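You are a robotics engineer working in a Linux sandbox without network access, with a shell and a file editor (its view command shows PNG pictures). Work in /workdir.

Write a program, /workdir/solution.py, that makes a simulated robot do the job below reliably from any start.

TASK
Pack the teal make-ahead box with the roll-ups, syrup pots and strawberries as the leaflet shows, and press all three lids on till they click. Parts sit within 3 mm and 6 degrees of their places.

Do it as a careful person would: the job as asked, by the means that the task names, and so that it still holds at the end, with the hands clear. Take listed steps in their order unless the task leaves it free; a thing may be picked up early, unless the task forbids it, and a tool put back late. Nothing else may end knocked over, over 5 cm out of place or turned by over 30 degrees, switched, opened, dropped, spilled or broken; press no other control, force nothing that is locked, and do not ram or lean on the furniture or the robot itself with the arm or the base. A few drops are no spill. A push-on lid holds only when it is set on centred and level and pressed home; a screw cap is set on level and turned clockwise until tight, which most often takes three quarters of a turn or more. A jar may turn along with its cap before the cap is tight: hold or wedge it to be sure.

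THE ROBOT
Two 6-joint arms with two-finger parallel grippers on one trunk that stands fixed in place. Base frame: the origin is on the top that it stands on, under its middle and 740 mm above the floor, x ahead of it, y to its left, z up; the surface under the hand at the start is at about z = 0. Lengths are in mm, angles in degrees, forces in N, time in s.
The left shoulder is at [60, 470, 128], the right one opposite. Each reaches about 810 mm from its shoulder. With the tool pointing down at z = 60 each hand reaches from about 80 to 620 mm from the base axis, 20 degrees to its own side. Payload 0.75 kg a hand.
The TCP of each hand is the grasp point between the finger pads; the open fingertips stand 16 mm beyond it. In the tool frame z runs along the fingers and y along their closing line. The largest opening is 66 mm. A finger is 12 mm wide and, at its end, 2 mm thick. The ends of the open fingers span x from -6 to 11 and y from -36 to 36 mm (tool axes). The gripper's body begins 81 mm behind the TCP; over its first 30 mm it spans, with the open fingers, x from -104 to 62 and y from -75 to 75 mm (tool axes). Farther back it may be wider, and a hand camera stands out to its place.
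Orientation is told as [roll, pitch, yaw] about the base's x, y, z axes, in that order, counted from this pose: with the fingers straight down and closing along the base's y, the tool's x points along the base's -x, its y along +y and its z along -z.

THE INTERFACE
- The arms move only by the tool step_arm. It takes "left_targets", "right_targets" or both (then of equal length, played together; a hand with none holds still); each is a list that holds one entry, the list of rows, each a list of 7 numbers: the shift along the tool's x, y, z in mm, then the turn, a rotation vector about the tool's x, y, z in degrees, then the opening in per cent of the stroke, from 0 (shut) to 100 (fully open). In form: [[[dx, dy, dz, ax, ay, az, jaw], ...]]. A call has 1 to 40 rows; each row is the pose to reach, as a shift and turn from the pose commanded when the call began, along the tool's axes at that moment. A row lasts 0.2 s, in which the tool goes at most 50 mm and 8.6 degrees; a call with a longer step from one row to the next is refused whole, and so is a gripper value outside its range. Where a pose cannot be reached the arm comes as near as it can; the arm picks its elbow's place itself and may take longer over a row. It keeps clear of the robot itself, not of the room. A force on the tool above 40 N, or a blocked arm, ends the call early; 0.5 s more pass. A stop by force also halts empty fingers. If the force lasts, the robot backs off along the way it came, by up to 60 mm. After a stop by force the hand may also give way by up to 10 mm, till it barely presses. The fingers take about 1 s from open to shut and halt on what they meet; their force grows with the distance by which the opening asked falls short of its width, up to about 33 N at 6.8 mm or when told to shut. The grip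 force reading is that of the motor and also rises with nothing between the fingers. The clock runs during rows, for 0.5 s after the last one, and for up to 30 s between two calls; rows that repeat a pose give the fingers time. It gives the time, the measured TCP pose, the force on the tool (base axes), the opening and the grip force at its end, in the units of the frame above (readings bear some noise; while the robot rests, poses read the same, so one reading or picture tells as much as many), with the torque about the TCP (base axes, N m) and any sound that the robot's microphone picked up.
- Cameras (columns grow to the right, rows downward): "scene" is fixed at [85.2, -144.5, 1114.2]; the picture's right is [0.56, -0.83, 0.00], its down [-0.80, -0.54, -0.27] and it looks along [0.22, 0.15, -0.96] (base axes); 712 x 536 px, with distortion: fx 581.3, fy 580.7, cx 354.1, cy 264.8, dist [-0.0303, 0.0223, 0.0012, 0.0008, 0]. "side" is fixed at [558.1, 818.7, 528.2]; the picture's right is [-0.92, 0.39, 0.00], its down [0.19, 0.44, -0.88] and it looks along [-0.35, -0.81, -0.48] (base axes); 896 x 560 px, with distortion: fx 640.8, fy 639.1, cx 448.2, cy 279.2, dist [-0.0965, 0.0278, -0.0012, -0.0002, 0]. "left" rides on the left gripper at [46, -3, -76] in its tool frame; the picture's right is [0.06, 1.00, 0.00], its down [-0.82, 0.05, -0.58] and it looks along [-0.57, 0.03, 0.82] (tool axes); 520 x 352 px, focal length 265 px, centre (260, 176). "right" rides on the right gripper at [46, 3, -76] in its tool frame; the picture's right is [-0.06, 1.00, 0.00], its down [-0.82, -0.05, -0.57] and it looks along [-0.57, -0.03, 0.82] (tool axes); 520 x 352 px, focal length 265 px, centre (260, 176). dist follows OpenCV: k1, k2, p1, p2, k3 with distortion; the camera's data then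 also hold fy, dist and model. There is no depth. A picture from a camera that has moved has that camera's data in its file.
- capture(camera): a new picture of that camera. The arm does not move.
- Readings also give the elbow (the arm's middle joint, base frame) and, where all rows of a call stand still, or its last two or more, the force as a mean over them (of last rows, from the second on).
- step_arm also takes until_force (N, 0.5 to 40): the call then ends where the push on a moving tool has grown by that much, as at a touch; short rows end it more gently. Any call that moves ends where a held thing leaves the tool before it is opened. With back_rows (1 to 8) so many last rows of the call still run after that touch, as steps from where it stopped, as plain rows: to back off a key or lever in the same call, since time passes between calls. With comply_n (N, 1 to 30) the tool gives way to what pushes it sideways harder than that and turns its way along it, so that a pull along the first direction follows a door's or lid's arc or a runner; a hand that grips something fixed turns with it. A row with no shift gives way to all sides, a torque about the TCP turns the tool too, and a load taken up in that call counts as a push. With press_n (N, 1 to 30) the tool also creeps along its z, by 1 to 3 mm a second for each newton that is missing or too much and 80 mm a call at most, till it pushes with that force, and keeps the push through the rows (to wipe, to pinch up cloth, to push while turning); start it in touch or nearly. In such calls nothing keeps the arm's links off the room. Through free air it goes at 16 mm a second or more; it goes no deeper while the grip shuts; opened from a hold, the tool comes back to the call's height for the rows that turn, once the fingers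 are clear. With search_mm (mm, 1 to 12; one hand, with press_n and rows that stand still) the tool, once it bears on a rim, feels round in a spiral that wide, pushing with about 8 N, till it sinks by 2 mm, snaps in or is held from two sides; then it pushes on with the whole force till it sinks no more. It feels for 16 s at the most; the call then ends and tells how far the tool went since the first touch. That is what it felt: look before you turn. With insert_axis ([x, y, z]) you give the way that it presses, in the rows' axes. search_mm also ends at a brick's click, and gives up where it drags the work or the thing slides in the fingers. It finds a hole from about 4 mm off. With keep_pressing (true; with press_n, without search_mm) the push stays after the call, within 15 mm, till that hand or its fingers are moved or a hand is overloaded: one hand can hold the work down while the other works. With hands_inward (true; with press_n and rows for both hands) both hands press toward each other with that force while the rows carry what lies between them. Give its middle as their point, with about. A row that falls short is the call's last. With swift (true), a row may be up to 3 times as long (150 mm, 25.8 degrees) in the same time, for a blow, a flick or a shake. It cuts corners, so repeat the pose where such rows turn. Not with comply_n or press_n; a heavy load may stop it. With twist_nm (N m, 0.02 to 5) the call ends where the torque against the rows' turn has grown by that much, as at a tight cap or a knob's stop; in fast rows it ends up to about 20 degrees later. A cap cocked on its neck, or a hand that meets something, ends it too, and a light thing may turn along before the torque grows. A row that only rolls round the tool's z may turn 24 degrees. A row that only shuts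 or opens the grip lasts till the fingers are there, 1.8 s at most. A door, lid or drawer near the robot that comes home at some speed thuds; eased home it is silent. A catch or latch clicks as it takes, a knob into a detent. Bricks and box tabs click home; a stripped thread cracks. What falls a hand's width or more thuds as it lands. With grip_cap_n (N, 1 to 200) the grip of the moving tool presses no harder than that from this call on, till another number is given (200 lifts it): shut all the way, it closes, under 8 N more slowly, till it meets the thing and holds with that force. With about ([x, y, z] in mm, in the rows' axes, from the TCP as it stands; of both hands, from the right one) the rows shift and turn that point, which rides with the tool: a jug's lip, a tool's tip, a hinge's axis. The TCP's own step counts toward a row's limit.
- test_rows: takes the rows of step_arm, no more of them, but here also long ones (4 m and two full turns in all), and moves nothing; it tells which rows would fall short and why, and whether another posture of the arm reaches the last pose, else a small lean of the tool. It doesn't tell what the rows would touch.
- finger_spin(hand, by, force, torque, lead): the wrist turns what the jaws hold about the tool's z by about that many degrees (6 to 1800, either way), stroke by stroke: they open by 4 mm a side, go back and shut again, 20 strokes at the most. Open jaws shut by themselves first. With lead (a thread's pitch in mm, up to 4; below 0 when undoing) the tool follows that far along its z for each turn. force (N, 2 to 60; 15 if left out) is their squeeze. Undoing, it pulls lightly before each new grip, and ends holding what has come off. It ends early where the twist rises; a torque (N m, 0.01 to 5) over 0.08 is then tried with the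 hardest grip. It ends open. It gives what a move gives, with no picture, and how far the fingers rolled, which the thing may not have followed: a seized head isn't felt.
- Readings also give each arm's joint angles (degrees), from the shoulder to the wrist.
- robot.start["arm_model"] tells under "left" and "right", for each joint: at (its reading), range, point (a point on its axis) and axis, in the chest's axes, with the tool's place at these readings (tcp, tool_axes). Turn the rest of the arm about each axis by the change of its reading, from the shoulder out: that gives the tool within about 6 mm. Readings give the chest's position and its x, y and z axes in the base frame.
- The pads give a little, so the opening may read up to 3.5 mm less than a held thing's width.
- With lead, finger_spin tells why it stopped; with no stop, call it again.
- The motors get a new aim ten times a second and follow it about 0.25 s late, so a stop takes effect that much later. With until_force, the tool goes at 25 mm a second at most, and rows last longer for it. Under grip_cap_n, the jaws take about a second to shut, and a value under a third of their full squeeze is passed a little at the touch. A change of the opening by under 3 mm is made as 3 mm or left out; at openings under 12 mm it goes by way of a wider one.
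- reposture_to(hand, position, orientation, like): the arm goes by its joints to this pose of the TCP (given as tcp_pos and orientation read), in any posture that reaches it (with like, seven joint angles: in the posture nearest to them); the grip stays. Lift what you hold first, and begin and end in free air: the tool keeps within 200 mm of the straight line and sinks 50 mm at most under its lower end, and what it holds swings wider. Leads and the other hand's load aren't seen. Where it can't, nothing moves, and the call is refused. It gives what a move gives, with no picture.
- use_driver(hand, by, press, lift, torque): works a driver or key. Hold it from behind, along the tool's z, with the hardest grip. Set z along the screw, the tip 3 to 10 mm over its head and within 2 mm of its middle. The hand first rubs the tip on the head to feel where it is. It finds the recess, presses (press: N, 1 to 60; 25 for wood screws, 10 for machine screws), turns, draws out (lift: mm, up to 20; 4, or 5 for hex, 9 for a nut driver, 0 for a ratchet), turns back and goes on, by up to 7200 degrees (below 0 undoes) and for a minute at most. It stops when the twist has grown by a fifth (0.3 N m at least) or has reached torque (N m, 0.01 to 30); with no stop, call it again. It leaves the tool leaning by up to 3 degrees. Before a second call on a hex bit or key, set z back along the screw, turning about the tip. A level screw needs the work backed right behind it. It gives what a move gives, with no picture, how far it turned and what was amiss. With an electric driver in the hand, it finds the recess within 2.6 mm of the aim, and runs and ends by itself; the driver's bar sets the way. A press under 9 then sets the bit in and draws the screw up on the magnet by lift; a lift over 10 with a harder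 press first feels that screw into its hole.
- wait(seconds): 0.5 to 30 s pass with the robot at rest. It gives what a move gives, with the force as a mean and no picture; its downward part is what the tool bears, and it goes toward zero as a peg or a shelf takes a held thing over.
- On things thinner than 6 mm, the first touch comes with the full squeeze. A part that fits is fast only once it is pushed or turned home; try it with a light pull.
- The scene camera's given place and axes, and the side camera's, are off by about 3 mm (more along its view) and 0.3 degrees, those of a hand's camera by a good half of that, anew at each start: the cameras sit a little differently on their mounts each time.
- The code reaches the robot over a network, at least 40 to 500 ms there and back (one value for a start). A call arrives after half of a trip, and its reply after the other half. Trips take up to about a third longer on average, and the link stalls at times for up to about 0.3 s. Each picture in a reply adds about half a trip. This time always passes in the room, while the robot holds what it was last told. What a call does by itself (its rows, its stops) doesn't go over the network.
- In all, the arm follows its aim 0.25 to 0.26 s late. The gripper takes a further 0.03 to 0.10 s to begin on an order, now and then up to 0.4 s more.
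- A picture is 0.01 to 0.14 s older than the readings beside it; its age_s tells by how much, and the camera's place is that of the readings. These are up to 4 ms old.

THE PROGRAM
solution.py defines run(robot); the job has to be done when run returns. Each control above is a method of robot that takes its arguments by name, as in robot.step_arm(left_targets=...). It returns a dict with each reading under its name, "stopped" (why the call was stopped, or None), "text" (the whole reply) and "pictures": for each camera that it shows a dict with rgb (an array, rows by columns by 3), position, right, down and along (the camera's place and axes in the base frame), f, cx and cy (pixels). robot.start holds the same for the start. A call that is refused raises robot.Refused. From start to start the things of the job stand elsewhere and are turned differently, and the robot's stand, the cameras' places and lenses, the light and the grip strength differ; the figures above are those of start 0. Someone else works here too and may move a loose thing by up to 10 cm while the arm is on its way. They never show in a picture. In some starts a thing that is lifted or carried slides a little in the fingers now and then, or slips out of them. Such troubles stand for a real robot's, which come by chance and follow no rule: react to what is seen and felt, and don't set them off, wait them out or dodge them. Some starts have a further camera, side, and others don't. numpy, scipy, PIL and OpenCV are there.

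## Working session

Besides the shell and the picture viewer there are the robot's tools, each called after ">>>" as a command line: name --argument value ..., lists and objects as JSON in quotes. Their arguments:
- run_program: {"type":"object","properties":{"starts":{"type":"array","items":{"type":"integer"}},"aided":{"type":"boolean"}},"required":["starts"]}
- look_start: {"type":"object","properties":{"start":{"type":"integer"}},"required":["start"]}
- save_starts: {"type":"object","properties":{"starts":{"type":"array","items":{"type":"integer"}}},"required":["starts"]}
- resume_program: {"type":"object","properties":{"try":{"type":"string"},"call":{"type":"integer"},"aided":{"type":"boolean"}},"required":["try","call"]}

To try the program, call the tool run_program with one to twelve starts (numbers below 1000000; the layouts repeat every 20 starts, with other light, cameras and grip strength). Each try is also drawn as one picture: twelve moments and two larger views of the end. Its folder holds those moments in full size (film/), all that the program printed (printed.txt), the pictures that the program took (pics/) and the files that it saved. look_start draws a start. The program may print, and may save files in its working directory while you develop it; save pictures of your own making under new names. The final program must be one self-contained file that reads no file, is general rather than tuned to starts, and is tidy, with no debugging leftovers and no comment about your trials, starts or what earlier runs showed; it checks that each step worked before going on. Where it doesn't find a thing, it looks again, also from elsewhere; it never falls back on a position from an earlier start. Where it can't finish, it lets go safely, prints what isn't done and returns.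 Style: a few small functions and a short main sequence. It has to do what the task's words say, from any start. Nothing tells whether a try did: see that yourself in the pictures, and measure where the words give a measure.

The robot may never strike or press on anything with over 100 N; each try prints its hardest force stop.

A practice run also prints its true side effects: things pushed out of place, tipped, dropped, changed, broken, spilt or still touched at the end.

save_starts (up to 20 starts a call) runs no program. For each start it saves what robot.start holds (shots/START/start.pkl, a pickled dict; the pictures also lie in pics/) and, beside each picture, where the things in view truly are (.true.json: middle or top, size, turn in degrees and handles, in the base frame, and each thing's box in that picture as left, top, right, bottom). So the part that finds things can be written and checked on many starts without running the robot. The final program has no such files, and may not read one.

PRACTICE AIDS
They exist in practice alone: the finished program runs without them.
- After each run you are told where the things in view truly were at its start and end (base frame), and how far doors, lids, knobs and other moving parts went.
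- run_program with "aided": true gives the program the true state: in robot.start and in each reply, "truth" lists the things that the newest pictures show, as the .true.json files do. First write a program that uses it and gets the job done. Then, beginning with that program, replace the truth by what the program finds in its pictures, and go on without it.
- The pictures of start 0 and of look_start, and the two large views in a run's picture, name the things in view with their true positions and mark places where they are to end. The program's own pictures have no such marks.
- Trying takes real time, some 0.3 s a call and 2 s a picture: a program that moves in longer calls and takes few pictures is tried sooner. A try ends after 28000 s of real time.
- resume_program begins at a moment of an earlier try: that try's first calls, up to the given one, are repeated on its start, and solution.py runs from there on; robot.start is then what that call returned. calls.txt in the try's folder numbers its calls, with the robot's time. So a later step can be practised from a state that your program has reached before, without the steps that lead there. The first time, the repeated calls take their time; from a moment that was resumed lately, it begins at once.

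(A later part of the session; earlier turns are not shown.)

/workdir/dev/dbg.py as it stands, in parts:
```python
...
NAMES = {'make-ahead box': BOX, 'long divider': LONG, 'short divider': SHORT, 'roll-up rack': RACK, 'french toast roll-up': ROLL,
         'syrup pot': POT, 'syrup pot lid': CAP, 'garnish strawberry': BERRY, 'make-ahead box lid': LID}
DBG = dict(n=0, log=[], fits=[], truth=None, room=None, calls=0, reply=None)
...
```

```bash
cd /workdir && cat dev/src/f_room.py
```

```text
# ---------------------------------------------------------------- looking

Shot = namedtuple("Shot", "camera view hands")
Sighting = namedtuple("Sighting", "score sure place doubt perched")


def best_of(sightings):
    return max(sightings, key=lambda sighting: sighting.score)


class Thing(Link):
    def __init__(self, belief, kind):
        super().__init__(belief, level(300, 0, -100), np.zeros((6, 6)), vague=kind.vague)
        self.kind, self.known = kind, False
        self.slacks = []          # covariances of what may befall it unseen, the likeliest first
        self.rough = False        # only the scene camera has told its place
        self.perched = False      # it was found lying on other things, at a height that is still unsure
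        self.origin = None        # where it was taken from
        self.hunches = []         # poses at which to try it when it is lost
        self.tried = []           # the tool poses in which a hand has come for it in vain
        self.seeds = None         # where a berry's seeds lie, in the frame of its axis
        self.keel = np.eye(4)     # how a berry has rolled over, which its outline hardly shows
        self.tumbles = 0

    def rest(self, place, doubt, parent=None):
        """Takes it to stand free at about this place in the room."""
        self.restart(inv(parent.place()) @ place if parent else place, doubt, parent)
        self.slacks, self.keel = [self.kind.doubt(5, 0, 0)], np.eye(4)
        if self.kind is not BOX and not parent:
            self.slacks.append(self.kind.doubt(5, 4, 5))

    def lose(self):
        self.rest(self.place(), np.zeros((6, 6)))
        self.known = False

    def span_z(self):
        """The heights of its lowest and its highest point."""
        heights = carried(self.place(), np.vstack(self.kind.body.corners))[:, 2]
        return heights.min(), heights.max()

    def covers(self, place):
        """Whether a place lies within its bounds, seen from above."""
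        return (abs((inv(self.place()) @ place)[:2, 3]) < self.kind.body.bounds[-1, :2]).all()

    def overlaps(self, place, other):
        """Whether at this place it would take up the same room as a thing that cannot bear it."""
        bearers = [TRAY] + [BOX, RACK] * (self.origin is not None) + [POT] * (self.kind is CAP)
        if self in other.ancestors() or other.kind in bearers and other.kind is not self.kind:
            return False
        T = inv(other.place()) @ place
        return other.kind.encloses(self.kind, T) or self.kind.encloses(other.kind, inv(T))

    def hold(self, arm, grip):
        """Takes it to be centred between the fingers, which have closed at about this grip."""
        kind, pinch = self.kind, adjoint(grip @ pose(PAD) @ level(z=-self.kind.past))
        off = twist(inv(arm.place()) @ self.place() @ grip) * (1, 0, 1, 0, 1, 0)
        along, up, slide = (0.3, 1.5, 0) if kind.soft else (0.7, 0.7, 4.5)
        doubt = variances(along, 0.2, up, 0.4, 1, 0.3 if kind.squeeze > 10 else 1)
        self.restart(nudged(np.eye(4), off) @ inv(grip) @ self.keel, pinch @ doubt @ pinch.T, arm)
        self.tried = []
        self.slacks = [pinch @ variances(slide, 0.3, 5.5, *np.multiply(kind.swing, k)) @ pinch.T for k in (1, 3)]

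    def nestle(self):
        """Takes what lies on the rack to lie within its cradle, whatever its shaded side suggests."""
        miss = min(self.pose[1, 3] - np.array(CRADLES), key=abs)
        if isinstance(self.parent, Thing) and self.parent.kind is RACK and abs(miss) < 5:
            excess = miss - np.clip(miss, -0.7, 0.7)
            self.pose = level(y=-excess) @ self.pose
            self.loosen(variances(0, excess, 0, 0, 0, 0))

    def held(self):
        return isinstance(self.parent, Arm)

    def rolled(self):
        return self.keel[2, 2] < 1

    def bears(self):
        return any(link.parent is self for link in self.belief.links)

    def shape(self):
        """Its shape, flattened if it is soft and between the fingers."""
        if not (self.kind.soft and self.held()):
            return self.kind.shape
        flat, turn = np.clip(self.parent.opening / self.kind.width, 0.7, 1), self.pose[:3, :3]
        return Shape([solid @ turn.T * (1, flat, flat ** -0.5) @ turn for solid in self.kind.solids])


class Room:
    """The robot, its cameras and the things round it."""

    def __init__(self, robot):
        self.robot, self.belief = robot, Belief()
        self.arms = {side: Arm(robot, side, self.belief) for side in SHOULDERS}
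        self.cameras = {side: Link(self.belief, arm.mount, variances(2, 2, 2.5, 0.25, 0.25, 0.25), arm)
                        for side, arm in self.arms.items()}
        self.cameras["scene"] = Link(self.belief, View(robot.start["pictures"]["scene"]).told_pose,
                                     variances(0, 0, 10, 0, 0, 0))
        self.things = [Thing(self.belief, kind) for kind in KINDS for _ in range(kind.count)]
        self.box = next(thing for thing in self.things if thing.kind is BOX)
        self.shots = {}           # the newest of each camera

    def other(self, arm):
        return next(other for other in self.arms.values() if other is not arm)

    def load(self, arm):
        return next((thing for thing in self.things if thing.parent is arm), None)

    def free_arms(self):
        return [arm for arm in self.arms.values() if not self.load(arm)]

    def clicked(self):
        return any(arm.clicked for arm in self.arms.values())

    def known(self, but=None):
        return [thing for thing in self.things if thing.known and thing is not but]

    def capture(self, name):
        view = View(self.robot.capture(camera=name)["pictures"][name])
        if name in self.arms:
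            self.arms[name].take_reading(view.told_pose @ inv(self.arms[name].mount))
        hands = [(arm, Shape(both_fingers(FINGER, arm.opening) + HAND, 100)) for arm in self.arms.values()]
        self.shots[name] = Shot(self.cameras[name], view, hands)
        return self.shots[name]

    def calibrate_mount(self, side):
        """The open fingers show how a hand's camera sits on its mount; two pictures blur each other's background."""
        arm = self.arms[side]
        arm.set_jaw(STROKE)
        reading, shot = arm.read_pose, self.capture(side)
        arm.mount = inv(reading) @ shot.view.told_pose
        arm.take_reading(reading)
        shot.view.image = (shot.view.image + View(self.robot.start["pictures"][side]).image) / 2
        fingers = Link(self.belief, np.eye(4), np.zeros((6, 6)), arm)
        T, _, doubt = self.belief.between(shot.camera, fingers)
        fit = match(shot.view, Shape(both_fingers(FINGER_OUTLINE, arm.opening)), [black], T, doubt)
        if fit and fit.share > 0.6:
            self.belief.update(shot.camera, fingers, fit)

    def calibrate_arm(self, arm):
        """Measures the box with a hand's camera; tells whether that agrees with what was believed of the arm."""
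        shot, doubt = self.capture(arm.side), self.belief.doubt.copy()
        narrow = self.fit(shot, self.box)
        arm.loosen(ARM_DOUBT)
        self.box.loosen(BOX.doubt(4, 0, 0))
        wide = self.fit(shot, self.box)
        agrees = not (narrow and wide) or wide.score < narrow.score + 0.13 and narrow.surprise < 20
        if agrees:
            self.belief.doubt = doubt
        seen = self.measure(shot, self.box)
        if seen is False:
            self.box.lose()
        return agrees and seen

    def fit(self, shot, thing, slack=0):
        back = inv(shot.camera.place())
        covers = [(other.kind.body, back @ other.place(), 0.7) for other in self.known(but=thing)]
        covers += [(shape, back @ arm.place(), 1.0) for arm, shape in shot.hands]
        T, _, doubt = self.belief.between(shot.camera, thing)
        return match(shot.view, thing.shape(), thing.kind.tints, T, doubt + slack, covers)

    def measure(self, shot, thing, slacks=()):
        """True if a thing is seen, False if it is plainly missing, else None.

        It is taken to have moved within the first slack if that fits clearly better,
        and within a later one only if nothing else fits.
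        """
        best, taken = self.fit(shot, thing), 0
        if best is None:
            return None
        seen = max(best.share, best.score) > 0.5 and best.surprise < 20
        for slack in slacks:
            fit = self.fit(shot, thing, slack)
            gain = fit and min(50, best.length / 3.3) * (fit.score - best.score) - (fit.surprise - best.surprise) / 2
            if fit and fit.share > 0.62 and fit.score > 0.5 and gain > 6:
                best, taken, seen = fit, slack, True
            if seen:
                break
        if not seen:
            return False if best.share < 0.35 and best.score < 0.5 else None
        thing.loosen(taken + thing.rough * thing.kind.doubt(30, 0, 0))
        thing.rough = False
        self.belief.update(shot.camera, thing, best)
        thing.nestle()
        return True

    def align(self, shot, tray):
        """Corrects the place of a tray, whose rim is too unclear to correct the camera by."""
        fit = self.fit(shot, tray)
        if fit and fit.share > 0.8 and fit.length > 300 and fit.surprise < 7:
            tray.rest(upright(shot.camera.place() @ fit.pose, 0), TRAY.doubt(5, 0.4, 0.2))

    def look(self, name, *focus):
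        """Measures what a camera sees and seeks the lost things in focus; tells what was seen."""
        shot, seen = self.capture(name), {}
        in_turn = sorted(self.known(), key=lambda t: (t is not self.box, t in focus[-1:], t not in focus))
        for thing in in_turn if name in self.arms else ():
            if thing.kind is TRAY:
                self.align(shot, thing)
            else:
                seen[thing] = self.measure(shot, thing, thing.slacks if thing in focus else ())
        for thing in focus:
            if not thing.known:
                seen[thing] = self.seek(shot, thing)
        return seen

    def note_seeds(self, name, berry):
        """Learns from a camera's newest picture where the seeds of a berry lie."""
        camera, view, _ = self.shots[name]
        T = inv(camera.place()) @ berry.place() @ berry.keel
        berry.seeds = carried(inv(T @ BERRY_AXIS), seeds_on(view, BERRY.shape, T))

    def check_seeds(self, name, berry):
        """Tells by the seeds whether a berry has rolled over since the same camera saw it from the same side."""
        if berry.tumbles < 4 and self.look(name, berry)[berry] and len(berry.seeds) > 20:
            camera, view, _ = self.shots[name]
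            step, score = tumble(view, berry.seeds, inv(camera.place()) @ berry.place() @ BERRY_AXIS)
            if score > 1.25 and norm(step[3:]) > 11:
                berry.keel, berry.tumbles = nudged(BERRY_AXIS, step) @ inv(BERRY_AXIS), berry.tumbles + 1

    def clearance(self, shape, T, but):
        """How near a shape at T comes to the things in the room."""
        gaps = [15]
        for thing in self.known(but):
            body, there = thing.kind.body, inv(thing.place()) @ T
            if but not in thing.ancestors():
                gaps += [body.gap(carried(there, shape.points)), shape.gap(carried(inv(there), body.points))]
        return min(gaps)

    def standing(self, kind, x, y, yaw):
        """The pose of a thing that stands here on the table, a tray or the box."""
        floor = TRAY_FLOOR * any(other.kind is TRAY and other.covers(level(x, y)) for other in self.known())
        if self.box.known and self.box.covers(level(x, y)):
            floor = 49 if kind is LID else 4
        return level(x, y, floor * (1.7 if kind is ROLL else 1) - kind.bottom, yaw)

    def rivals(self, thing, place):
        return [other for other in self.known() if thing.overlaps(place, other)]

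    def vacant(self, thing, place, score=1):
        """Whether a thing may be here; what was taken for the short divider may prove a part of the long one."""
        return all(thing.kind is LONG and other.kind is SHORT and other.origin is None and score > 0.62
                   for other in self.rivals(thing, place))

    def guesses(self, thing, eye, place):
        """The poses, with their covariances, in which a thing would look from the point eye as it does at this place.

        What has been carried may have fallen on top of what the box holds.
        """
        kind = thing.kind
        options = [(place, kind.doubt(5, 2.5 if kind is ROLL else 0.4, 0.2))]
        taken = any(other.kind is kind and other.covers(place) for other in self.known())
        if thing.origin is not None and self.box.known and self.box.bears() and not taken:
            ray = eye - carried(place, kind.shape.bounds.mean(0))
            heaps = [pose(ray * height / ray[2]) @ place for height in (16, 32, 48)]
            options += [(heap, kind.doubt(5, 5, 8)) for heap in heaps if self.box.covers(heap)]
        return [(guess @ level(yaw=twin), doubt) for (guess, doubt), twin in product(options, kind.twins)
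                if self.vacant(thing, guess @ level(yaw=twin))]

    def sight(self, shot, thing, guess, doubt):
        """How well a lost thing fits near a guess."""
        thing.rest(guess, doubt)
        fit = self.fit(shot, thing)
        if fit is None:
            return Sighting(0, False, guess, doubt, False)
        place = shot.camera.place() @ fit.pose
        perched = doubt[3, 3] > 1
        place = place if perched else upright(place, guess[2, 3])
        flaw = thing.kind.plate and 0.25 * dullness(shot.view, thing.kind.shape, fit.pose)
        share, score = fit.share - flaw, fit.score - flaw
        vacant = self.vacant(thing, place, score)
        return Sighting(score * vacant - 0.08 * perched, vacant and max(share, score) > 0.55, place, doubt, perched)

    def sightings(self, shot, thing):
        """The best fit of a lost thing at each hunch and at each likely place, the best of them first."""
        kind, camera, last = thing.kind, shot.camera.place(), thing.place()
        places = thing.hunches + [self.standing(kind, *place) for place in likely_places(shot.view, camera, kind)]
        groups = filter(None, (self.guesses(thing, camera[:3, 3], place) for place in places))
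        found = []
        for rank, group in enumerate(islice(groups, len(thing.hunches) + max(5, 18 // len(kind.twins)))):
            if thing is self.box and thing.origin is not None:
                group = [guess for guess in group if abs(wrap(heading(guess[0]) - heading(last))) <= 90]
            best = best_of(self.sight(shot, thing, *guess) for guess in group)
            slid = [best.place @ level(x) for x in (-39, -26, -13, 13, 26, 39) if kind.plate and best.score > 0.2]
            best = best_of([best, *(self.sight(shot, thing, place, best.doubt) for place in slid)])
            found.append(best._replace(score=best.score - 0.05 * min(rank, 3)))
        thing.rest(last, np.zeros((6, 6)))
        return sorted(found, key=lambda sighting: -sighting.score)

    def seek(self, shot, thing):
        """Takes a lost thing to be where it fits best, if it fits well enough."""
        best = next((sighting for sighting in self.sightings(shot, thing) if sighting.sure), None)
        if best is None:
            return False
        for other in self.rivals(thing, best.place):
            other.lose()
        thing.rest(best.place, best.doubt, self.box if self.box.known and self.box.covers(best.place) else None)
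        thing.known, thing.rough, thing.perched, thing.hunches = True, thing is not self.box, best.perched, []
        if shot.camera.parent:
            self.measure(shot, thing)
        return True
```

```bash
cd /workdir && for s in 182 183 190; do echo == $s; grep -E "^(SEEDS|RES|PRINT|-- (grasp|shift) straw)" runs/059_start$s/trace.txt | cut -c1-110 | sed 's/^PRINT Setback: /  ! /; s/-- //; s/strawberry/b/g' ; done | head -230
```

```text
== 182
  ! the short divider does not go in
grasp b left
SEEDS 70 [ 0.1 -0.3  0.3  0.4  0.5 -0.5] z 1.48 tilt 0 true 0
grasp b left
SEEDS 61 [ 0.2 -0.5 -0.2  0.  -0.6 -0.5] z 1.61 tilt 1 true 0
shift b left
grasp b left
SEEDS 64 [ -1.2   0.4   0.1  -7.2 -15.9  -0.5] z 1.62 tilt 17 true 18
grasp b left
SEEDS 67 [ 1.   0.3  0.5  5.5 -1.5 -1.3] z 1.14 tilt 5 true 0
grasp b left
SEEDS 65 [ 0.1 -0.2  0.1  1.9  0.3 -0.2] z 1.48 tilt 2 true 0
RES True calls 51 tumbles 1 tilt 0
shift b left
grasp b left
SEEDS 59 [ 0.4  0.1 -0.4  1.3 -0.   0.2] z 1.92 tilt 1 true 0
RES False calls 5 tumbles 0 tilt 0
shift b left
grasp b left
SEEDS 64 [ -0.1  -0.3   0.2 -19.8 -24.6  -3.1] z 1.22 tilt 31 true 29
shift b right
grasp b right
SEEDS 71 [ 0.6 -0.2  0.2 11.   0.9  1.1] z 1.51 tilt 11 true 18
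grasp b left
SEEDS 65 [-0.1  0.3  0.4  0.9 -1.9  0.6] z 1.50 tilt 2 true 29
grasp b left
SEEDS 68 [ 0.3  0.3 -0.  14.6  3.1  0.1] z 1.50 tilt 14 true 18
grasp b left
SEEDS 72 [-0.5  0.5  0.4  3.  -1.2  1.1] z 1.43 tilt 3 true 29
grasp b left
SEEDS 68 [-0.1  0.6  0.5 15.9  2.7  0.2] z 1.49 tilt 15 true 18
grasp b left
SEEDS 69 [ 0.   0.5 -0.1  3.9 -2.9  2.1] z 1.52 tilt 5 true 29
grasp b left
SEEDS 74 [ 0.1  0.3  0.4  5.2 -1.1 -1.3] z 1.18 tilt 4 true 29
RES False calls 163 tumbles 3 tilt 29
shift b left
grasp b left
SEEDS 64 [ 0.2 -0.   0.2  1.  -1.5  0.3] z 1.80 tilt 2 true 0
RES False calls 5 tumbles 0 tilt 0
shift b left
grasp b left
SEEDS 64 [ 0.1  0.3  0.4  2.2 -2.9  1.1] z 1.84 tilt 4 true 29
RES False calls 5 tumbles 0 tilt 29
shift b left
grasp b left
SEEDS 63 [ 0.1 -0.1  0.1  0.9  0.3 -1. ] z 1.79 tilt 1 true 0
RES False calls 5 tumbles 0 tilt 0
shift b left
grasp b left
SEEDS 68 [-0.2  0.3  0.5  2.2 -2.7  1.3] z 1.76 tilt 4 true 29
RES False calls 5 tumbles 0 tilt 29
shift b left
grasp b left
SEEDS 62 [ -1.1  -0.1  -0.5  -8.3 -18.4  -1.8] z 1.52 tilt 20 true 18
grasp b left
SEEDS 61 [ 0.3 -0.1 -0.4  2.7 -1.9 -2.7] z 1.65 tilt 2 true 0
grasp b left
SEEDS 68 [ 0.5 -0.1 -0.3  0.8  0.8  1.2] z 1.51 tilt 1 true 0
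RES True calls 53 tumbles 1 tilt 0
shift b left
grasp b left
SEEDS 65 [ 0.   0.1  0.6  2.2 -2.6  0.3] z 1.77 tilt 3 true 29
RES False calls 5 tumbles 0 tilt 29
shift b left
grasp b left
SEEDS 66 [ -0.7   0.6  -0.3  -5.5 -17.2  -2.5] z 1.53 tilt 18 true 18
grasp b left
SEEDS 61 [ 0.6  0.6  0.4  5.2 -1.5 -3. ] z 1.63 tilt 4 true 0
grasp b left
SEEDS 64 [ 0.  -0.3  0.1  0.9  1.7 -1.6] z 1.57 tilt 2 true 0
RES True calls 54 tumbles 1 tilt 0
shift b left
grasp b left
SEEDS 68 [-0.1  0.4  0.5  3.1 -1.8  1.9] z 1.77 tilt 4 true 29
RES False calls 5 tumbles 0 tilt 29
shift b left
grasp b left
SEEDS 62 [ -0.4   0.5  -0.3  -6.4 -17.1  -0.7] z 1.68 tilt 18 true 18
grasp b left
SEEDS 63 [ 0.8  0.2  0.3  2.3 -4.1 -1.6] z 1.65 tilt 4 true 0
grasp b left
SEEDS 65 [ 0.6 -0.3 -0.   0.9  0.1 -0.9] z 1.53 tilt 0 true 0
RES True calls 53 tumbles 1 tilt 0
== 183
grasp b left
SEEDS 71 [ 0.4 -0.  -0.1 -0.3 -0.4 -1.5] z 1.65 tilt 1 true 0
grasp b left
SEEDS 61 [-0.1 -0.2 -0.2  0.6 -0.1  0.9] z 1.71 tilt 1 true 0
shift b right
grasp b right
SEEDS 62 [-0.2 -0.   0.2  0.   0.4 -0.2] z 1.75 tilt 0 true 0
RES False calls 6 tumbles 0 tilt 0
shift b right
grasp b right
SEEDS 61 [  0.3   0.2   0.1  43.4 -12.3  -2.1] z 1.08 tilt 40 true 29
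grasp b left
SEEDS 75 [-0.   0.4  0.1  1.9 -0.3  0.4] z 1.26 tilt 2 true 29
grasp b left
SEEDS 70 [-0.3  0.1  0.3  3.1 -0.4 -4.1] z 1.59 tilt 1 true 29
shift b right
grasp b right
SEEDS 63 [-0.8 -0.1 -0.   6.  -2.7 -3.1] z 0.69 tilt 5 true 18
shift b right
grasp b right
SEEDS 60 [-0.2 -0.2  0.   1.2  1.  -1.9] z 1.49 tilt 1 true 18
shift b right
grasp b right
SEEDS 62 [-1.1  0.6  0.4 -7.5 -0.3 -7.8] z 1.30 tilt 10 true 29
shift b right
grasp b right
SEEDS 61 [ 0.1 -0.6  0.5 13.5  3.   0.4] z 1.19 tilt 13 true 18
shift b right
grasp b right
SEEDS 64 [-1.1  0.7 -0.6 -9.4 -1.8 -6.9] z 1.03 tilt 12 true 29
RES False calls 141 tumbles 0 tilt 29
shift b right
grasp b right
SEEDS 64 [ -0.3   0.   -0.1  -8.  -17.3  -6.6] z 1.58 tilt 20 true 18
grasp b left
SEEDS 73 [ 0.7 -0.   0.2  1.8 -1.1 -7.4] z 1.14 tilt 2 true 0
grasp b left
SEEDS 64 [-0.2 -0.5  0.3 -0.4  0.2 -0.1] z 1.63 tilt 0 true 0
RES True calls 52 tumbles 1 tilt 0
shift b right
grasp b right
SEEDS 59 [-0.4  0.  -0.2  0.1  0.5 -0.9] z 1.85 tilt 1 true 29
RES False calls 5 tumbles 0 tilt 29
shift b right
grasp b right
SEEDS 64 [ -0.4   0.3  -0.   -8.4 -16.7  -6.8] z 1.32 tilt 20 true 18
grasp b left
  ! stopped in row 7 (left hand): the held thing left the tool; the commanded pose is now the measu
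grasp b left
SEEDS 71 [ 0.3  0.2 -0.5  3.4  0.4 -0.3] z 1.16 tilt 3 true 29
shift b right
grasp b right
  ! stopped in row 7 (right hand): the force on the tool changed by as much as was asked; the comma
shift b right
grasp b right
  ! the fingers do not get round the b
shift b right
grasp b right
  ! the fingers do not get round the b
shift b right
grasp b right
  ! the fingers do not get round the b
shift b right
grasp b right
  ! the fingers do not get round the b
shift b right
grasp b right
  ! the fingers do not get round the b
shift b right
grasp b right
  ! the fingers do not get round the b
shift b left
grasp b left
SEEDS 65 [-0.  -0.4  0.4  1.8 -2.5 -0.3] z 1.44 tilt 3 true 29
RES True calls 153 tumbles 1 tilt 29
shift b right
grasp b right
SEEDS 62 [ 0.5 -0.9 -0.   1.2 -0.2 -2.9] z 1.71 tilt 0 true 29
RES False calls 5 tumbles 0 tilt 29
shift b right
grasp b right
SEEDS 62 [-0.  -0.2  0.5 -0.1 -1.9  0. ] z 1.75 tilt 2 true 29
RES False calls 5 tumbles 0 tilt 29
shift b right
grasp b right
SEEDS 57 [-0.  -0.4  0.1  1.6  0.1 -1.1] z 1.86 tilt 1 true 29
RES False calls 5 tumbles 0 tilt 29
shift b right
grasp b right
SEEDS 62 [-0.3 -0.1  0.3  0.1 -2.1 -1.8] z 1.75 tilt 2 true 29
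RES False calls 5 tumbles 0 tilt 29
shift b right
grasp b right
SEEDS 57 [-0.2 -0.3 -0.1  0.6 -0.1 -3. ] z 1.85 tilt 1 true 29
RES False calls 5 tumbles 0 tilt 29
shift b right
grasp b right
SEEDS 62 [-0.   0.1 -0.4  0.9 -0.9 -1.5] z 1.79 tilt 1 true 29
RES False calls 5 tumbles 0 tilt 29
shift b right
grasp b right
SEEDS 56 [-0.2  0.1  0.   0.4 -2.7  0.2] z 1.84 tilt 3 true 29
RES False calls 5 tumbles 0 tilt 29
== 190
grasp b left
SEEDS 58 [ 0.4 -0.4 -0.1 -0.9 -0.3  1.1] z 1.86 tilt 0 true 0
grasp b left
SEEDS 55 [-0.  -0.2 -0.2  0.3  0.1  0.7] z 1.94 tilt 1 true 0
shift b right
grasp b right
shift b left
grasp b left
SEEDS 64 [ 0.  -0.2 -0.1  1.8 -0.1  0.5] z 1.61 tilt 2 true 0
shift b left
grasp b left
SEEDS 65 [ 0.  -0.2  0.3  1.7  0.4 -0.1] z 1.55 tilt 2 true 0
RES False calls 46 tumbles 0 tilt 0
shift b right
grasp b right
SEEDS 70 [ -1.3   0.4  -0.1  -3.4 -10.6  -7.1] z 1.27 tilt 12 true 18
grasp b left
SEEDS 67 [-0.5 -0.3  0.5 32.7 -3.8 -5.4] z 0.72 tilt 28 true 0
grasp b left
SEEDS 61 [ 0.2 -0.1  0.  -0.7  0.5  0.9] z 1.87 tilt 1 true 0
RES True calls 53 tumbles 1 tilt 0
shift b right
grasp b right
SEEDS 67 [ -1.3   0.3  -0.1 -19.6 -14.   -7.6] z 1.25 tilt 25 true 29
grasp b left
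  ! the fingers do not get round the b
grasp b left
  ! the fingers do not get round the b
grasp b left
  ! the fingers do not get round the b
grasp b left
  ! the fingers do not get round the b
grasp b left
SEEDS 72 [ -0.3  -0.4   0.3  24.7 -11.   -8.2] z 0.68 tilt 22 true 18
grasp b left
SEEDS 57 [ 0.3  0.2  0.2  5.8 -2.3  3.2] z 1.27 tilt 7 true 29
shift b right
grasp b right
  ! stopped in row 5 (right hand): the force on the tool changed by as much as was asked; the comma
shift b right
```

```bash
cd /workdir && cat dev/exp_right.py; grep -n "BERRY" dev/src/c_parts.py; sed -n '/^def speckle/,/^def /p;/^def seeds_on/,/^def /p;/^def tumble/,/^def /p' dev/src/b_vision.py; cat dev/src/c_parts.py
```

```text
def run(robot):
    import random
    try:
        robot = Spy(robot); room, seats = Room(robot), leaflet(); survey(room); seats[0].pose = free_spot(room)
        for seat in seats[:-1]:
            if seat.kind is not ROLL and seat.kind is not RACK: fill(room, seat, [other.thing for other in seats])
        rnd = random.Random(int(robot.start['left_tcp_pos'][0] * 1000)); S = seats[-3:-1]; start = DBG['calls']; n = 0
        while DBG['calls'] - start < 600:
            n += 1; seat = S[n % 2]; b = seat.thing; seat.tries = b.tumbles = 0; DBG['log'].clear()
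            try:
                seat.cant = 3; arm, grip, direct = plan(room, seat); approach(room, arm, seat, grip); shift(room, arm, seat, grip)
            except Setback as e: say('\nSetback', e); recover(room)
            seat.cant = 12; seat.tries = 1; c0 = DBG['calls']; was = b.rolled(); fill(room, seat, [other.thing for other in seats])
            t = min([t for t in DBG['truth'] if t['name'] == 'garnish strawberry'] or [dict(centre=np.zeros(3), tilt=-1)], key=lambda t: norm(t['centre'] - b.place()[:3, 3]))
            say('\nRES', was, 'calls', DBG['calls'] - c0, 'tumbles', b.tumbles, 'tilt', t['tilt'])
        finish(room)
    except Exception: print(traceback.format_exc())
10:BERRY_AXIS = level(-0.95, -0.3, 14.2, -9.3) @ pose(turn=(0, 24.2, 0))    # x points to the tip
54:    return [carried(BERRY_AXIS, lathe(profile, 24)[:, [2, 0, 1]])]
207:BERRY = Kind("strawberry", 2, berry_solids(), [RED], [((-15, 12), (0.5, 2), (30, 999))],
216:KINDS = [TRAY, BOX, LID, RACK, ROLL, CAP, BERRY, LONG, SHORT, POT]
def speckle(view, T):
    """How much each pixel stands out as a seed does on red skin that is as far away as T."""
    red, green, blue = np.moveaxis(view.image, -1, 0)
    pale, mm = (green - 0.7 * blue) / (red + 20), view.focal / T[2, 3]
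    spots = pale - cv2.GaussianBlur(pale, (0, 0), 1.2 * mm)
    return spots / (np.sqrt(cv2.GaussianBlur(spots ** 2, (0, 0), 2 * mm)) + 1e-3)


def seeds_on(view, shape, T):
def seeds_on(view, shape, T):
    """Where the seeds in view lie on a shape at T, in the camera's frame."""
    spots = speckle(view, T)
    rays = view.rays(np.argwhere((spots == ndimage.maximum_filter(spots, 3)) & (spots > 0.8))[:, ::-1])
    rays = rays[np.isfinite(shape.depth(T, rays, -2))]
    return rays * shape.depth(T, rays)[:, None]


def tumble(view, seeds, T):
def tumble(view, seeds, T):
    """The step from the pose T of a berry's axis that lays its known seeds on those in view, and how well it does."""
    spots, random = speckle(view, T), np.random.default_rng(0)
    steps = np.array([*product((-1, 0), (-1, 0, 1), [0], range(-42, 43, 3), range(-24, 4, 4), (-4, 0, 4))], float)
    for spread in (1, 0.6, 0.3, 0):
        ways = seeds @ (T[:3, :3] @ Rotation.from_rotvec(steps[:, 3:], degrees=True).as_matrix()).transpose(0, 2, 1)
        points = ways + carried(T, steps[:, None, :3])
        facing = np.clip(-(ways * points).sum(2) / norm(ways, axis=2) / norm(points, axis=2) - 0.35, 0, 0.3)
        hits = cv2.remap(spots, view.pixels(points).astype(np.float32), None, cv2.INTER_LINEAR)
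        scores = (hits * facing).sum(1) / (facing.sum(1) + 1) - steps ** 2 @ (0.03, 0.03, 0.03, 1e-4, 0, 0.002)
        steps = np.repeat(steps[np.argsort(-scores)[:100]], 20, axis=0)
        steps += spread * random.normal(size=steps.shape) * (0.4, 0.4, 0.4, 1.5, 1.5, 1.5)
    return steps[0], scores.max()


CELL = 2.5
TABLE = np.stack(np.meshgrid(np.arange(-40, 600, CELL), np.arange(-620, 660, CELL), indexing="ij"), -1)
OPEN_TABLE = (TABLE[..., 0] < 540) & (norm(TABLE, axis=2) > 130)


def footprint(solids, yaw):


# ---------------------------------------------------------------- the parts
# A part's origin is the middle of its underside, a roll-up's is on its axis.
# The box's x points to its pot end.

SIGNS = (-1, 1)
TRAY_FLOOR = 4.3
CRADLES = (64.15, -64.15, 26.1, -26.1)    # where the roll-ups lie across the rack
BERRY_AXIS = level(-0.95, -0.3, 14.2, -9.3) @ pose(turn=(0, 24.2, 0))    # x points to the tip


def box_solids():
    solids = wall(rounded(114.8, 93, 6.8, [(-3.2, 0), (0, 3.2), (0, 55.2), (-0.8, 56), (-2.2, 56),
                                           (-3, 55.2), (-3, 0.5)]))
    ring = wall(rounded(21.65, 21.65, 21.65, [(0, 1), (0, 10.9), (-2.15, 10.9), (-2.15, 1)], 4))
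    for s in SIGNS:
        solids += [block((17, 58), (s * y - 1.43, s * y + 1.43), (1, 13)) for y in (20.55, 73.55)]
        solids += [block((56.6, 59.4), (s * 19.4, s * 74.7), (1, 13.01))]
        solids += [block((8.1 + k * 2.6, 8.1 + k * 5.45), (s * 83.3, s * 91), (1, 42.5)) for k in SIGNS]
        solids += [block((106, 113), (s * 2.6, s * 5.45), (1, 42.5))]
        solids += [piece + (83.2, s * 47, 0) for piece in ring]
    return solids + [block((-112.3, 112.3), (-90.5, 90.5), (0.6, 3))]


def divider_solids(half, ribs):
    plate = np.r_[block((4.7 - half, half - 4.7), (-2, 2), [0]), block((-half, half), (-2, 2), (4.7, 46))]
    return [plate] + [block((s * 2.6, s * 5.5), (-6, 6), (0.2, 38.5)) for s in SIGNS if ribs]


def rack_solids():
    solids = [block((-54, 54), (-86, 86), (0, 3)), block((-29.8, 29.8), (-1.8, 1.8), (1, 40))]
    for s in SIGNS:
        for k in SIGNS:
            solids += [block((s * 50.9, s * 53.9), (k * 12, k * 79), (1, 12))]
            solids += [block((s * 31.2, s * 36.9), (k * y - 1.85, k * y + 1.85), (1, 15))
                       for y in (10.5, 41.65, 48.6, 79.7)]
    return solids


def roll_solids():
    profile = [(10.7, -47.6), (12.8, -44.8), (12.8, 44.8), (10.7, 47.6)]
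    return [lathe(profile)[:, [2, 0, 1]]]


def pot_solids():
    collar = rounded(21.4, 21.4, 21.4, [(0, 26.5), (0, 33), (-1.9, 33), (-1.9, 26.5)], 6)
    return [lathe([(18.3, 0), (19.4, 26.6)])] + wall(collar)


def berry_solids():
    profile = [(7.4, -18.5), (11.1, -17.5), (15.1, -12), (16.6, -5), (15.4, 2), (13.2, 9), (9.7, 16),
               (5.6, 22), (1.5, 23.6)]
    return [carried(BERRY_AXIS, lathe(profile, 24)[:, [2, 0, 1]])]


def handle_solids():
    return [np.vstack(rounded(34.8, 7.8, 2, [(0, 12), (0, 25.3), (-1.7, 27)], 2))]


def tray_solids():
    rim = [(-1, 0), (0, 3), (0, 9.5), (-1, 10.5), (-2.5, 10.5), (-3.5, 9.5), (-4, 0.2)]
    return wall(rounded(160, 155, 14, rim)) + [np.vstack(rounded(158, 153, 12, [(0, 0.1), (0, TRAY_FLOOR)]))]


def both_fingers(finger, opening):
    return [(np.array(finger) + (0, opening / 2, 0)) * (1, s, 1) for s in SIGNS]


PAD = (3, 0, 16)          # the middle of the fingertips, in the tool's frame
FINGER_OUTLINE = [(8.75, 0, 16), (-1.5, 0, 16), (23.2, 36.7, -60), (-29.85, 7.9, -62)]
FINGER = np.r_[block((-1.5, 8.75), (0, 1.5), [16]), block((-18, 18), (1, 18.5), [-24]),
               block((-28, 29), (2.5, 26), [-48]), block((-22, 22), (3, 26), [-78])]
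HAND = [block((-22, 22), (-75, 75), (-105, -78.5)), block((-35, 25), (-30, 30), (-240, -100)),
        block((-104, -30), (-32, 32), (-150, -101))]
CAMERA = block((30, 70), (-24, 24), (-100, -62))
HAND_SKIN = Shape(HAND + [CAMERA], 25).points


@lru_cache
def hand_shape(opening):
    """The hand with the space between its fingers, in which nothing else may stand."""
    fingers = both_fingers(FINGER, opening)
    between = np.minimum(0.98 * np.vstack(fingers), (np.inf, np.inf, 8))
    return Shape([*fingers, between, *HAND, CAMERA], 5)


def contrast(more, less, gain):
    """A tint that tells how much the colour channels 'more' outweigh the channels 'less'."""
    def tint(colours):
        a, b = colours[..., more].mean(-1), colours[..., less].mean(-1)
        return gain * (a - b) / (a + b + 20)
    return tint


def teal(colours):
    return np.clip(contrast([1, 2], [0], 5)(colours), -0.1, 1)


def white(colours):
    return np.log(colours.min(-1) + 20)


def bright(colours):
    return 2 * white(colours)


def golden(colours):
    red, green, blue = np.moveaxis(colours, -1, 0)
    hue = (green - blue) / (abs(red - blue) + 3) + 0.3 * blue / (red + 5)
    return np.clip(np.minimum(WARM(colours), 7.5 * (hue - 0.45)), -0.3, 2)


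def yellow(colours):
    red, green, blue = np.moveaxis(colours, -1, 0)
    return np.clip(4 * np.minimum(2 * green - red - blue, red - blue) / latitude(green - 20), -0.1, 2.5)


def black(colours):
    return np.clip((110 - colours.max(-1)) / 50, 0, 1)


WARM, COOL, RED = contrast([0], [2], 2.5), contrast([2], [0], 4), contrast([0], [1], 2.5)
TEAL_RANGE = ((160, 200), (0.36, 2), (20, 999))
WHITE_RANGE = ((-99, 999), (-1, 0.36), (105, 999))
ROUND, HALVES = range(0, 360, 15), (0, 180)
SLANTS = list(product((0, -12, 12, -24, 24), (0, -12, 12)))


@dataclass(eq=False)
class Kind:
    """A kind of thing: how it looks, and how it is held."""

    name: str
    count: int
    solids: list
    tints: list               # functions of colour, one of which falls across its silhouette
    colours: list             # bounds of hue, saturation and value
    coloured: int = 1         # so many of the first solids show those colours
    rim: float = 0            # the radius of a round rim by which it is told sooner than by colour
    clear: tuple = ()         # further solids, which are milky and show no sure outline
    turns: tuple = HALVES     # the turns about z that leave it the same
    twins: tuple = (0,)       # the turns at which it looks much alike
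    plate: bool = False       # it is a thin white plate, which any long bright edge resembles
    holds: tuple = ()         # x, y, z where the fingers may close on it, and the yaw of their closing line from y
    past: float = 0           # how far the fingertips go past that point
    peek: float = 0           # how far back the open hand has to stay for its camera to see the near end
    width: float = 0          # between the fingers
    taper: float = 0          # how much narrower it is where they close across its x
    squeeze: float = 200      # N
    leans: tuple = ((0, 0),)  # how the tool may lean sideways and backward
    catches: tuple = ()       # further holds, good only for fishing it out of a corner
    soft: bool = False        # it flattens in the grip
    vague: float = 0          # the share by which its size may seem to differ
    swing: tuple = (0.3, 2.5, 0.3)  # how far it is apt to turn between the fingers, in the tool's axes
    axes: tuple = (0, 2)      # those of its axes whose direction can be seen

    def __post_init__(self):
        self.shape = Shape(self.solids)
        self.body = Shape([*self.solids, *self.clear]) if self.clear else self.shape
        self.bottom, self.top = self.body.bounds[[0, -1], 2]

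    def doubt(self, shift, rise, tilt):
        """A covariance of its pose, with a yaw that moves its ends about as far as the shift."""
        yaw = 0 if self.turns is ROUND else np.degrees(0.8 * shift / abs(self.shape.bounds[:, :2]).max())
        return variances(shift, shift, rise, tilt, tilt, yaw + 0.1)

    def grips(self, fishing):
        """The poses in which the tool can hold it, apart from those that its symmetry gives."""
        holds, leans = (self.catches, SLANTS) if fishing else (self.holds, self.leans)
        spins, tips = HALVES if len(self.turns) == 1 else [0], pose((-PAD[0], 0, self.past - PAD[2]))
        return [level(*hold) @ level(yaw=spin) @ pose(turn=(*lean, 0)) @ DOWN @ tips
                for hold, spin, lean in product(holds, spins, leans)]

    def girth(self, grip):
        """Its width between the fingers in this grip."""
        return self.width - self.taper * (1 - grip[0, 1] ** 2)

    def encloses(self, other, T):
        """Whether the middle of another kind of thing at T lies within its bounds."""
        middle, bounds = carried(T, other.shape.bounds.mean(0)), self.body.bounds
        return (abs(middle - bounds.mean(0)) < np.ptp(bounds, axis=0) / 2 + 2).all()

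    def fills(self, opening):
        """Whether fingers that have shut to this opening hold it."""
        return max(1.5, self.width - self.taper - 10.5) < opening < self.width + 3


TRAY = Kind("tray", 2, tray_solids(), [COOL], [((-99, 999), (-1, 0.35), (35, 999))], coloured=16, twins=(0, 90))
BOX = Kind("box", 1, box_solids(), [teal], [TEAL_RANGE], coloured=16, turns=(0,), twins=HALVES, vague=0.006,
           holds=[(-113.3, 0, 42, 90), (-14, 91.5, 42), (-14, -91.5, 42)], past=12, width=3, swing=(3, 3, 1))
LID = Kind("box lid", 1, handle_solids(), [teal], [TEAL_RANGE],
           clear=[block((-118.5, 118.5), (-96.5, 96.5), (0, 12))],
           holds=[(0, 0, 21)], past=4, width=15.6, leans=[(0, 0), (0, -14), (0, 14)])
RACK = Kind("rack", 1, rack_solids(), [WARM], [((17, 31), (0.5, 2), (90, 999))],
            holds=[(0, 0, 30)], past=10, width=3.6)
LONG = Kind("long divider", 1, divider_solids(88.5, True), [white], [WHITE_RANGE], plate=True,
            holds=[(0, 0, 32)], past=6, width=12, leans=[(0, 0), (0, -20), (0, 20)])
SHORT = Kind("short divider", 1, divider_solids(50, False), [white], [WHITE_RANGE], plate=True,
             holds=[(0, 0, 37)], past=10, width=4, leans=[(0, 0), (0, -20), (0, 20)])
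ROLL = Kind("roll-up", 4, roll_solids(), [golden], [((27, 40), (0.56, 2), (40, 999))], axes=(0,),
            holds=[(0, 0, 0), (-9, 0, 1.5), (9, 0, 1.5)], past=5, peek=13, width=25.6, squeeze=1.5, soft=True,
            vague=0.015, leans=[(lean, 0) for lean in (0, -11, 11, -17, 17)])
CAP = Kind("pot lid", 2, [lathe([(24.1, 0), (24.1, 10.5)])], [yellow], [((39, 62), (0.52, 2), (60, 999))],
           turns=ROUND, axes=(2,), holds=[(0, 0, 6)], past=3.5, width=48, squeeze=8,
           leans=[(0, 0), (0, 12), (0, 24)])
BERRY = Kind("strawberry", 2, berry_solids(), [RED], [((-15, 12), (0.5, 2), (30, 999))],
             turns=(0,), twins=range(0, 360, 30), axes=(0,),
             holds=[(0, 0, 11.2, 90)], past=6.5, width=43, taper=10, squeeze=5, swing=(1, 0, 1), vague=0.025,
             leans=list(product((0, -3.5, 3.5), (0, -10, 10))),
             catches=[(0, 0, 16, 90), *[(-4, 0, 17.5, yaw) for yaw in range(-60, 61, 20)]])
POT = Kind("syrup pot", 2, pot_solids(), [contrast([0], [1], 5), bright],
           [((8, 29), (0.25, 2), (40, 999)), WHITE_RANGE],     # glare may turn the syrup white
           rim=20, turns=ROUND, axes=(2,), holds=[(0, 0, 29.5)], past=7, width=42, squeeze=8,
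           leans=[(0, 0), (0, -12)])
KINDS = [TRAY, BOX, LID, RACK, ROLL, CAP, BERRY, LONG, SHORT, POT]
```

```bash
cd /workdir && ls -t dev | head -40; ls runs | sed 's/_start.*//' | uniq -c | tail -16; for f in $(ls -t dev/exp*.py | head -5); do echo "== $f"; cat $f | cut -c1-220 | head -40; done
```

```text
exp_right.py
dbg.py
seeds3.py
seeds2.py
seedfit.py
seedba.py
seeds.py
skin4.py
skin3.py
skin2.py
bset.py
bcrop.py
src_057
skin.py
bpairs.py
exp_t.py
exp_rel3.py
relerr.py
src_055
src_054
hopg.py
exp_rel2.py
relg.py
relsum.py
exp_rel.py
bstat.py
bshow.py
src_050
mnt4.py
mnt3.py
mnt2.py
mnt.py
bst.py
src_049
e6.py
rev.py
inbox.py
e5.py
inbox2.py
e4.py
     12 044
     12 045
      4 046
     10 047
      1 048
     12 049
     12 050
      2 051
     12 052
     12 053
     12 054
     12 055
      8 056
      6 057
     12 058
      4 059
== dev/exp_right.py

def run(robot):
    import random
    try:
        robot = Spy(robot); room, seats = Room(robot), leaflet(); survey(room); seats[0].pose = free_spot(room)
        for seat in seats[:-1]:
            if seat.kind is not ROLL and seat.kind is not RACK: fill(room, seat, [other.thing for other in seats])
        rnd = random.Random(int(robot.start['left_tcp_pos'][0] * 1000)); S = seats[-3:-1]; start = DBG['calls']; n = 0
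        while DBG['calls'] - start < 600:
            n += 1; seat = S[n % 2]; b = seat.thing; seat.tries = b.tumbles = 0; DBG['log'].clear()
            try:
                seat.cant = 3; arm, grip, direct = plan(room, seat); approach(room, arm, seat, grip); shift(room, arm, seat, grip)
            except Setback as e: say('\nSetback', e); recover(room)
            seat.cant = 12; seat.tries = 1; c0 = DBG['calls']; was = b.rolled(); fill(room, seat, [other.thing for other in seats])
            t = min([t for t in DBG['truth'] if t['name'] == 'garnish strawberry'] or [dict(centre=np.zeros(3), tilt=-1)], key=lambda t: norm(t['centre'] - b.place()[:3, 3]))
            say('\nRES', was, 'calls', DBG['calls'] - c0, 'tumbles', b.tumbles, 'tilt', t['tilt'])
        finish(room)
    except Exception: print(traceback.format_exc())
== dev/exp_t.py
LIMIT = 1400
def TRIALS(): return [(cant, hop) for cant in (11, 14, 17) for hop in (12, 15, 18)] * 6
== dev/exp_rel3.py


VAR = dict(step=None)
_measure2 = Room.measure
Room.measure = lambda self, shot, thing, slacks=(): None if getattr(thing, 'fake', 0) else _measure2(self, shot, thing, slacks)


def true_berry(thing):
    c = [t for t in DBG['truth'] or [] if t['name'] == 'garnish strawberry']
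    return min(c, key=lambda t: norm(t['centre'] - thing.place()[:3, 3]))


def undo(room, seat, home):
    """truth-based righting on the tray"""
    b = seat.thing; sign = 1
    for k in range(5):
        find(room, b); arm, grip, _ = plan(room, seat)
        grip = min([level(*BERRY.holds[0]) @ level(yaw=s) @ DOWN @ pose((-PAD[0], 0, BERRY.past - PAD[2])) for s in (0, 180)], key=lambda g: abs(joint_angles(arm.side, upright(b.place()) @ g)[5]))
        if k == 0 and any(t['name'] == 'garnish strawberry' and norm(t['centre'] - b.place()[:3, 3]) < 30 for t in DBG['truth']) and true_berry(b)['tilt'] < 4: return True
        approach(room, arm, seat, grip); t = true_berry(b)
        if t['tilt'] < 4: return True
        if t['tilt'] > 50: return False
        if abs(t['tilt'] - 29) < 2: phi = 29
        else: phi = sign * t['tilt']
        P = level(*b.place()[:3, 3], t['yaw'])
        pick = P @ pose((0, 0, 8)) @ pose(turn=(-phi / 2, 0, 0)) @ pose((0, 0, -8)) @ grip
        arm.set_jaw(56); arm.move(backed(pick, 40), pace=10); arm.move(pick, pace=5); arm.settle(pick)
        arm.set_jaw(0, grip_cap_n=5); rel = inv(P) @ arm.pose
        arm.move(raised(arm.pose, 8), pace=4, touch=True)
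        goal = home @ pose((0, 0, 16)) @ pose(turn=(phi, 0, 0)) @ pose((0, 0, -15))
        arm.move(raised(goal @ rel, 7), pace=4); arm.move(goal @ rel, pace=2, touch=True)
        arm.set_jaw(47); b.rest(home, BERRY.doubt(2, .5, .5)); arm.move(backed(arm.pose, 80), pace=8)
        room.look(arm.side, b); t2 = true_berry(b); say('\nUNDO', t['tilt'], phi, t2['tilt'])
        if t2['tilt'] > t['tilt'] + 5: sign = -sign
    return False


def run(robot):
    import random
    try:
== dev/exp_rel2.py


VAR = dict(step=None)
_measure2 = Room.measure
Room.measure = lambda self, shot, thing, slacks=(): None if getattr(thing, 'fake', 0) else _measure2(self, shot, thing, slacks)


def true_berry(thing):
    c = [t for t in DBG['truth'] or [] if t['name'] == 'garnish strawberry']
    return min(c, key=lambda t: norm(t['centre'] - thing.place()[:3, 3]))


def undo(room, seat, home):
    """truth-based righting on the tray"""
    b = seat.thing; sign = -1
    for k in range(5):
        find(room, b); arm, grip, _ = plan(room, seat)
        grip = min([level(*BERRY.holds[0]) @ level(yaw=s) @ DOWN @ pose((-PAD[0], 0, BERRY.past - PAD[2])) for s in (0, 180)], key=lambda g: abs(joint_angles(arm.side, upright(b.place()) @ g)[5]))
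        if k == 0 and any(t['name'] == 'garnish strawberry' and norm(t['centre'] - b.place()[:3, 3]) < 30 for t in DBG['truth']) and true_berry(b)['tilt'] < 4: return True
        approach(room, arm, seat, grip); t = true_berry(b)
        if t['tilt'] < 4: return True
        if t['tilt'] > 50: return False
        if abs(t['tilt'] - 29) < 2: phi = 29
        else: phi = sign * t['tilt']
        P = level(*b.place()[:3, 3], t['yaw'])
        pick = P @ pose((0, 0, 8)) @ pose(turn=(-phi / 2, 0, 0)) @ pose((0, 0, -8)) @ grip
        arm.set_jaw(56); arm.move(backed(pick, 40), pace=10); arm.move(pick, pace=5); arm.settle(pick)
        arm.set_jaw(0, grip_cap_n=5); rel = inv(P) @ arm.pose
        arm.move(raised(arm.pose, 8), pace=4, touch=True)
        goal = home @ pose((0, 0, 16)) @ pose(turn=(phi, 0, 0)) @ pose((0, 0, -15))
        arm.move(raised(goal @ rel, 7), pace=4); arm.move(goal @ rel, pace=2, touch=True)
        arm.set_jaw(47); b.rest(home, BERRY.doubt(2, .5, .5)); arm.move(backed(arm.pose, 80), pace=8)
        room.look(arm.side, b); t2 = true_berry(b); say('\nUNDO', t['tilt'], phi, t2['tilt'])
        if t2['tilt'] > t['tilt'] + 5: sign = -sign
    return False


def run(robot):
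    import random
    try:
== dev/exp_rel.py


VAR = dict(step=None)
_open_up = open_up
def open_up(arm, jaw):
    if VAR['step']:
        arm.set_jaw(arm.opening + VAR['step']); VAR['o'] = arm.opening
        arm.move(arm.pose @ pose((0, 0, -13)), pace=4, touch=True)
    else:
        _open_up(arm, jaw)


_measure2 = Room.measure
Room.measure = lambda self, shot, thing, slacks=(): None if getattr(thing, 'fake', 0) else _measure2(self, shot, thing, slacks)


def true_berry(thing):
    c = [t for t in DBG['truth'] or [] if t['name'] == 'garnish strawberry']
    return min(c, key=lambda t: norm(t['centre'] - thing.place()[:3, 3]))


def undo(room, seat, home):
    """truth-based righting on the tray"""
    b = seat.thing; sign = -1
    for k in range(5):
        find(room, b); arm, grip, _ = plan(room, seat)
        grip = min([level(*BERRY.holds[0]) @ level(yaw=s) @ DOWN @ pose((-PAD[0], 0, BERRY.past - PAD[2])) for s in (0, 180)], key=lambda g: abs(joint_angles(arm.side, upright(b.place()) @ g)[5]))
        if k == 0 and any(t['name'] == 'garnish strawberry' and norm(t['centre'] - b.place()[:3, 3]) < 30 for t in DBG['truth']) and true_berry(b)['tilt'] < 4: return True
        approach(room, arm, seat, grip); t = true_berry(b)
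        if t['tilt'] < 4: return True
        if t['tilt'] > 50: return False
        if abs(t['tilt'] - 29) < 2: phi = 29
        else: phi = sign * t['tilt']
        P = level(*b.place()[:3, 3], t['yaw'])
        pick = P @ pose((0, 0, 8)) @ pose(turn=(-phi / 2, 0, 0)) @ pose((0, 0, -8)) @ grip
        arm.set_jaw(56); arm.move(backed(pick, 40), pace=10); arm.move(pick, pace=5); arm.settle(pick)
        arm.set_jaw(0, grip_cap_n=5); rel = inv(P) @ arm.pose
        arm.move(raised(arm.pose, 8), pace=4, touch=True)
        goal = home @ pose((0, 0, 16)) @ pose(turn=(phi, 0, 0)) @ pose((0, 0, -15))
        arm.move(raised(goal @ rel, 7), pace=4); arm.move(goal @ rel, pace=2, touch=True)
```

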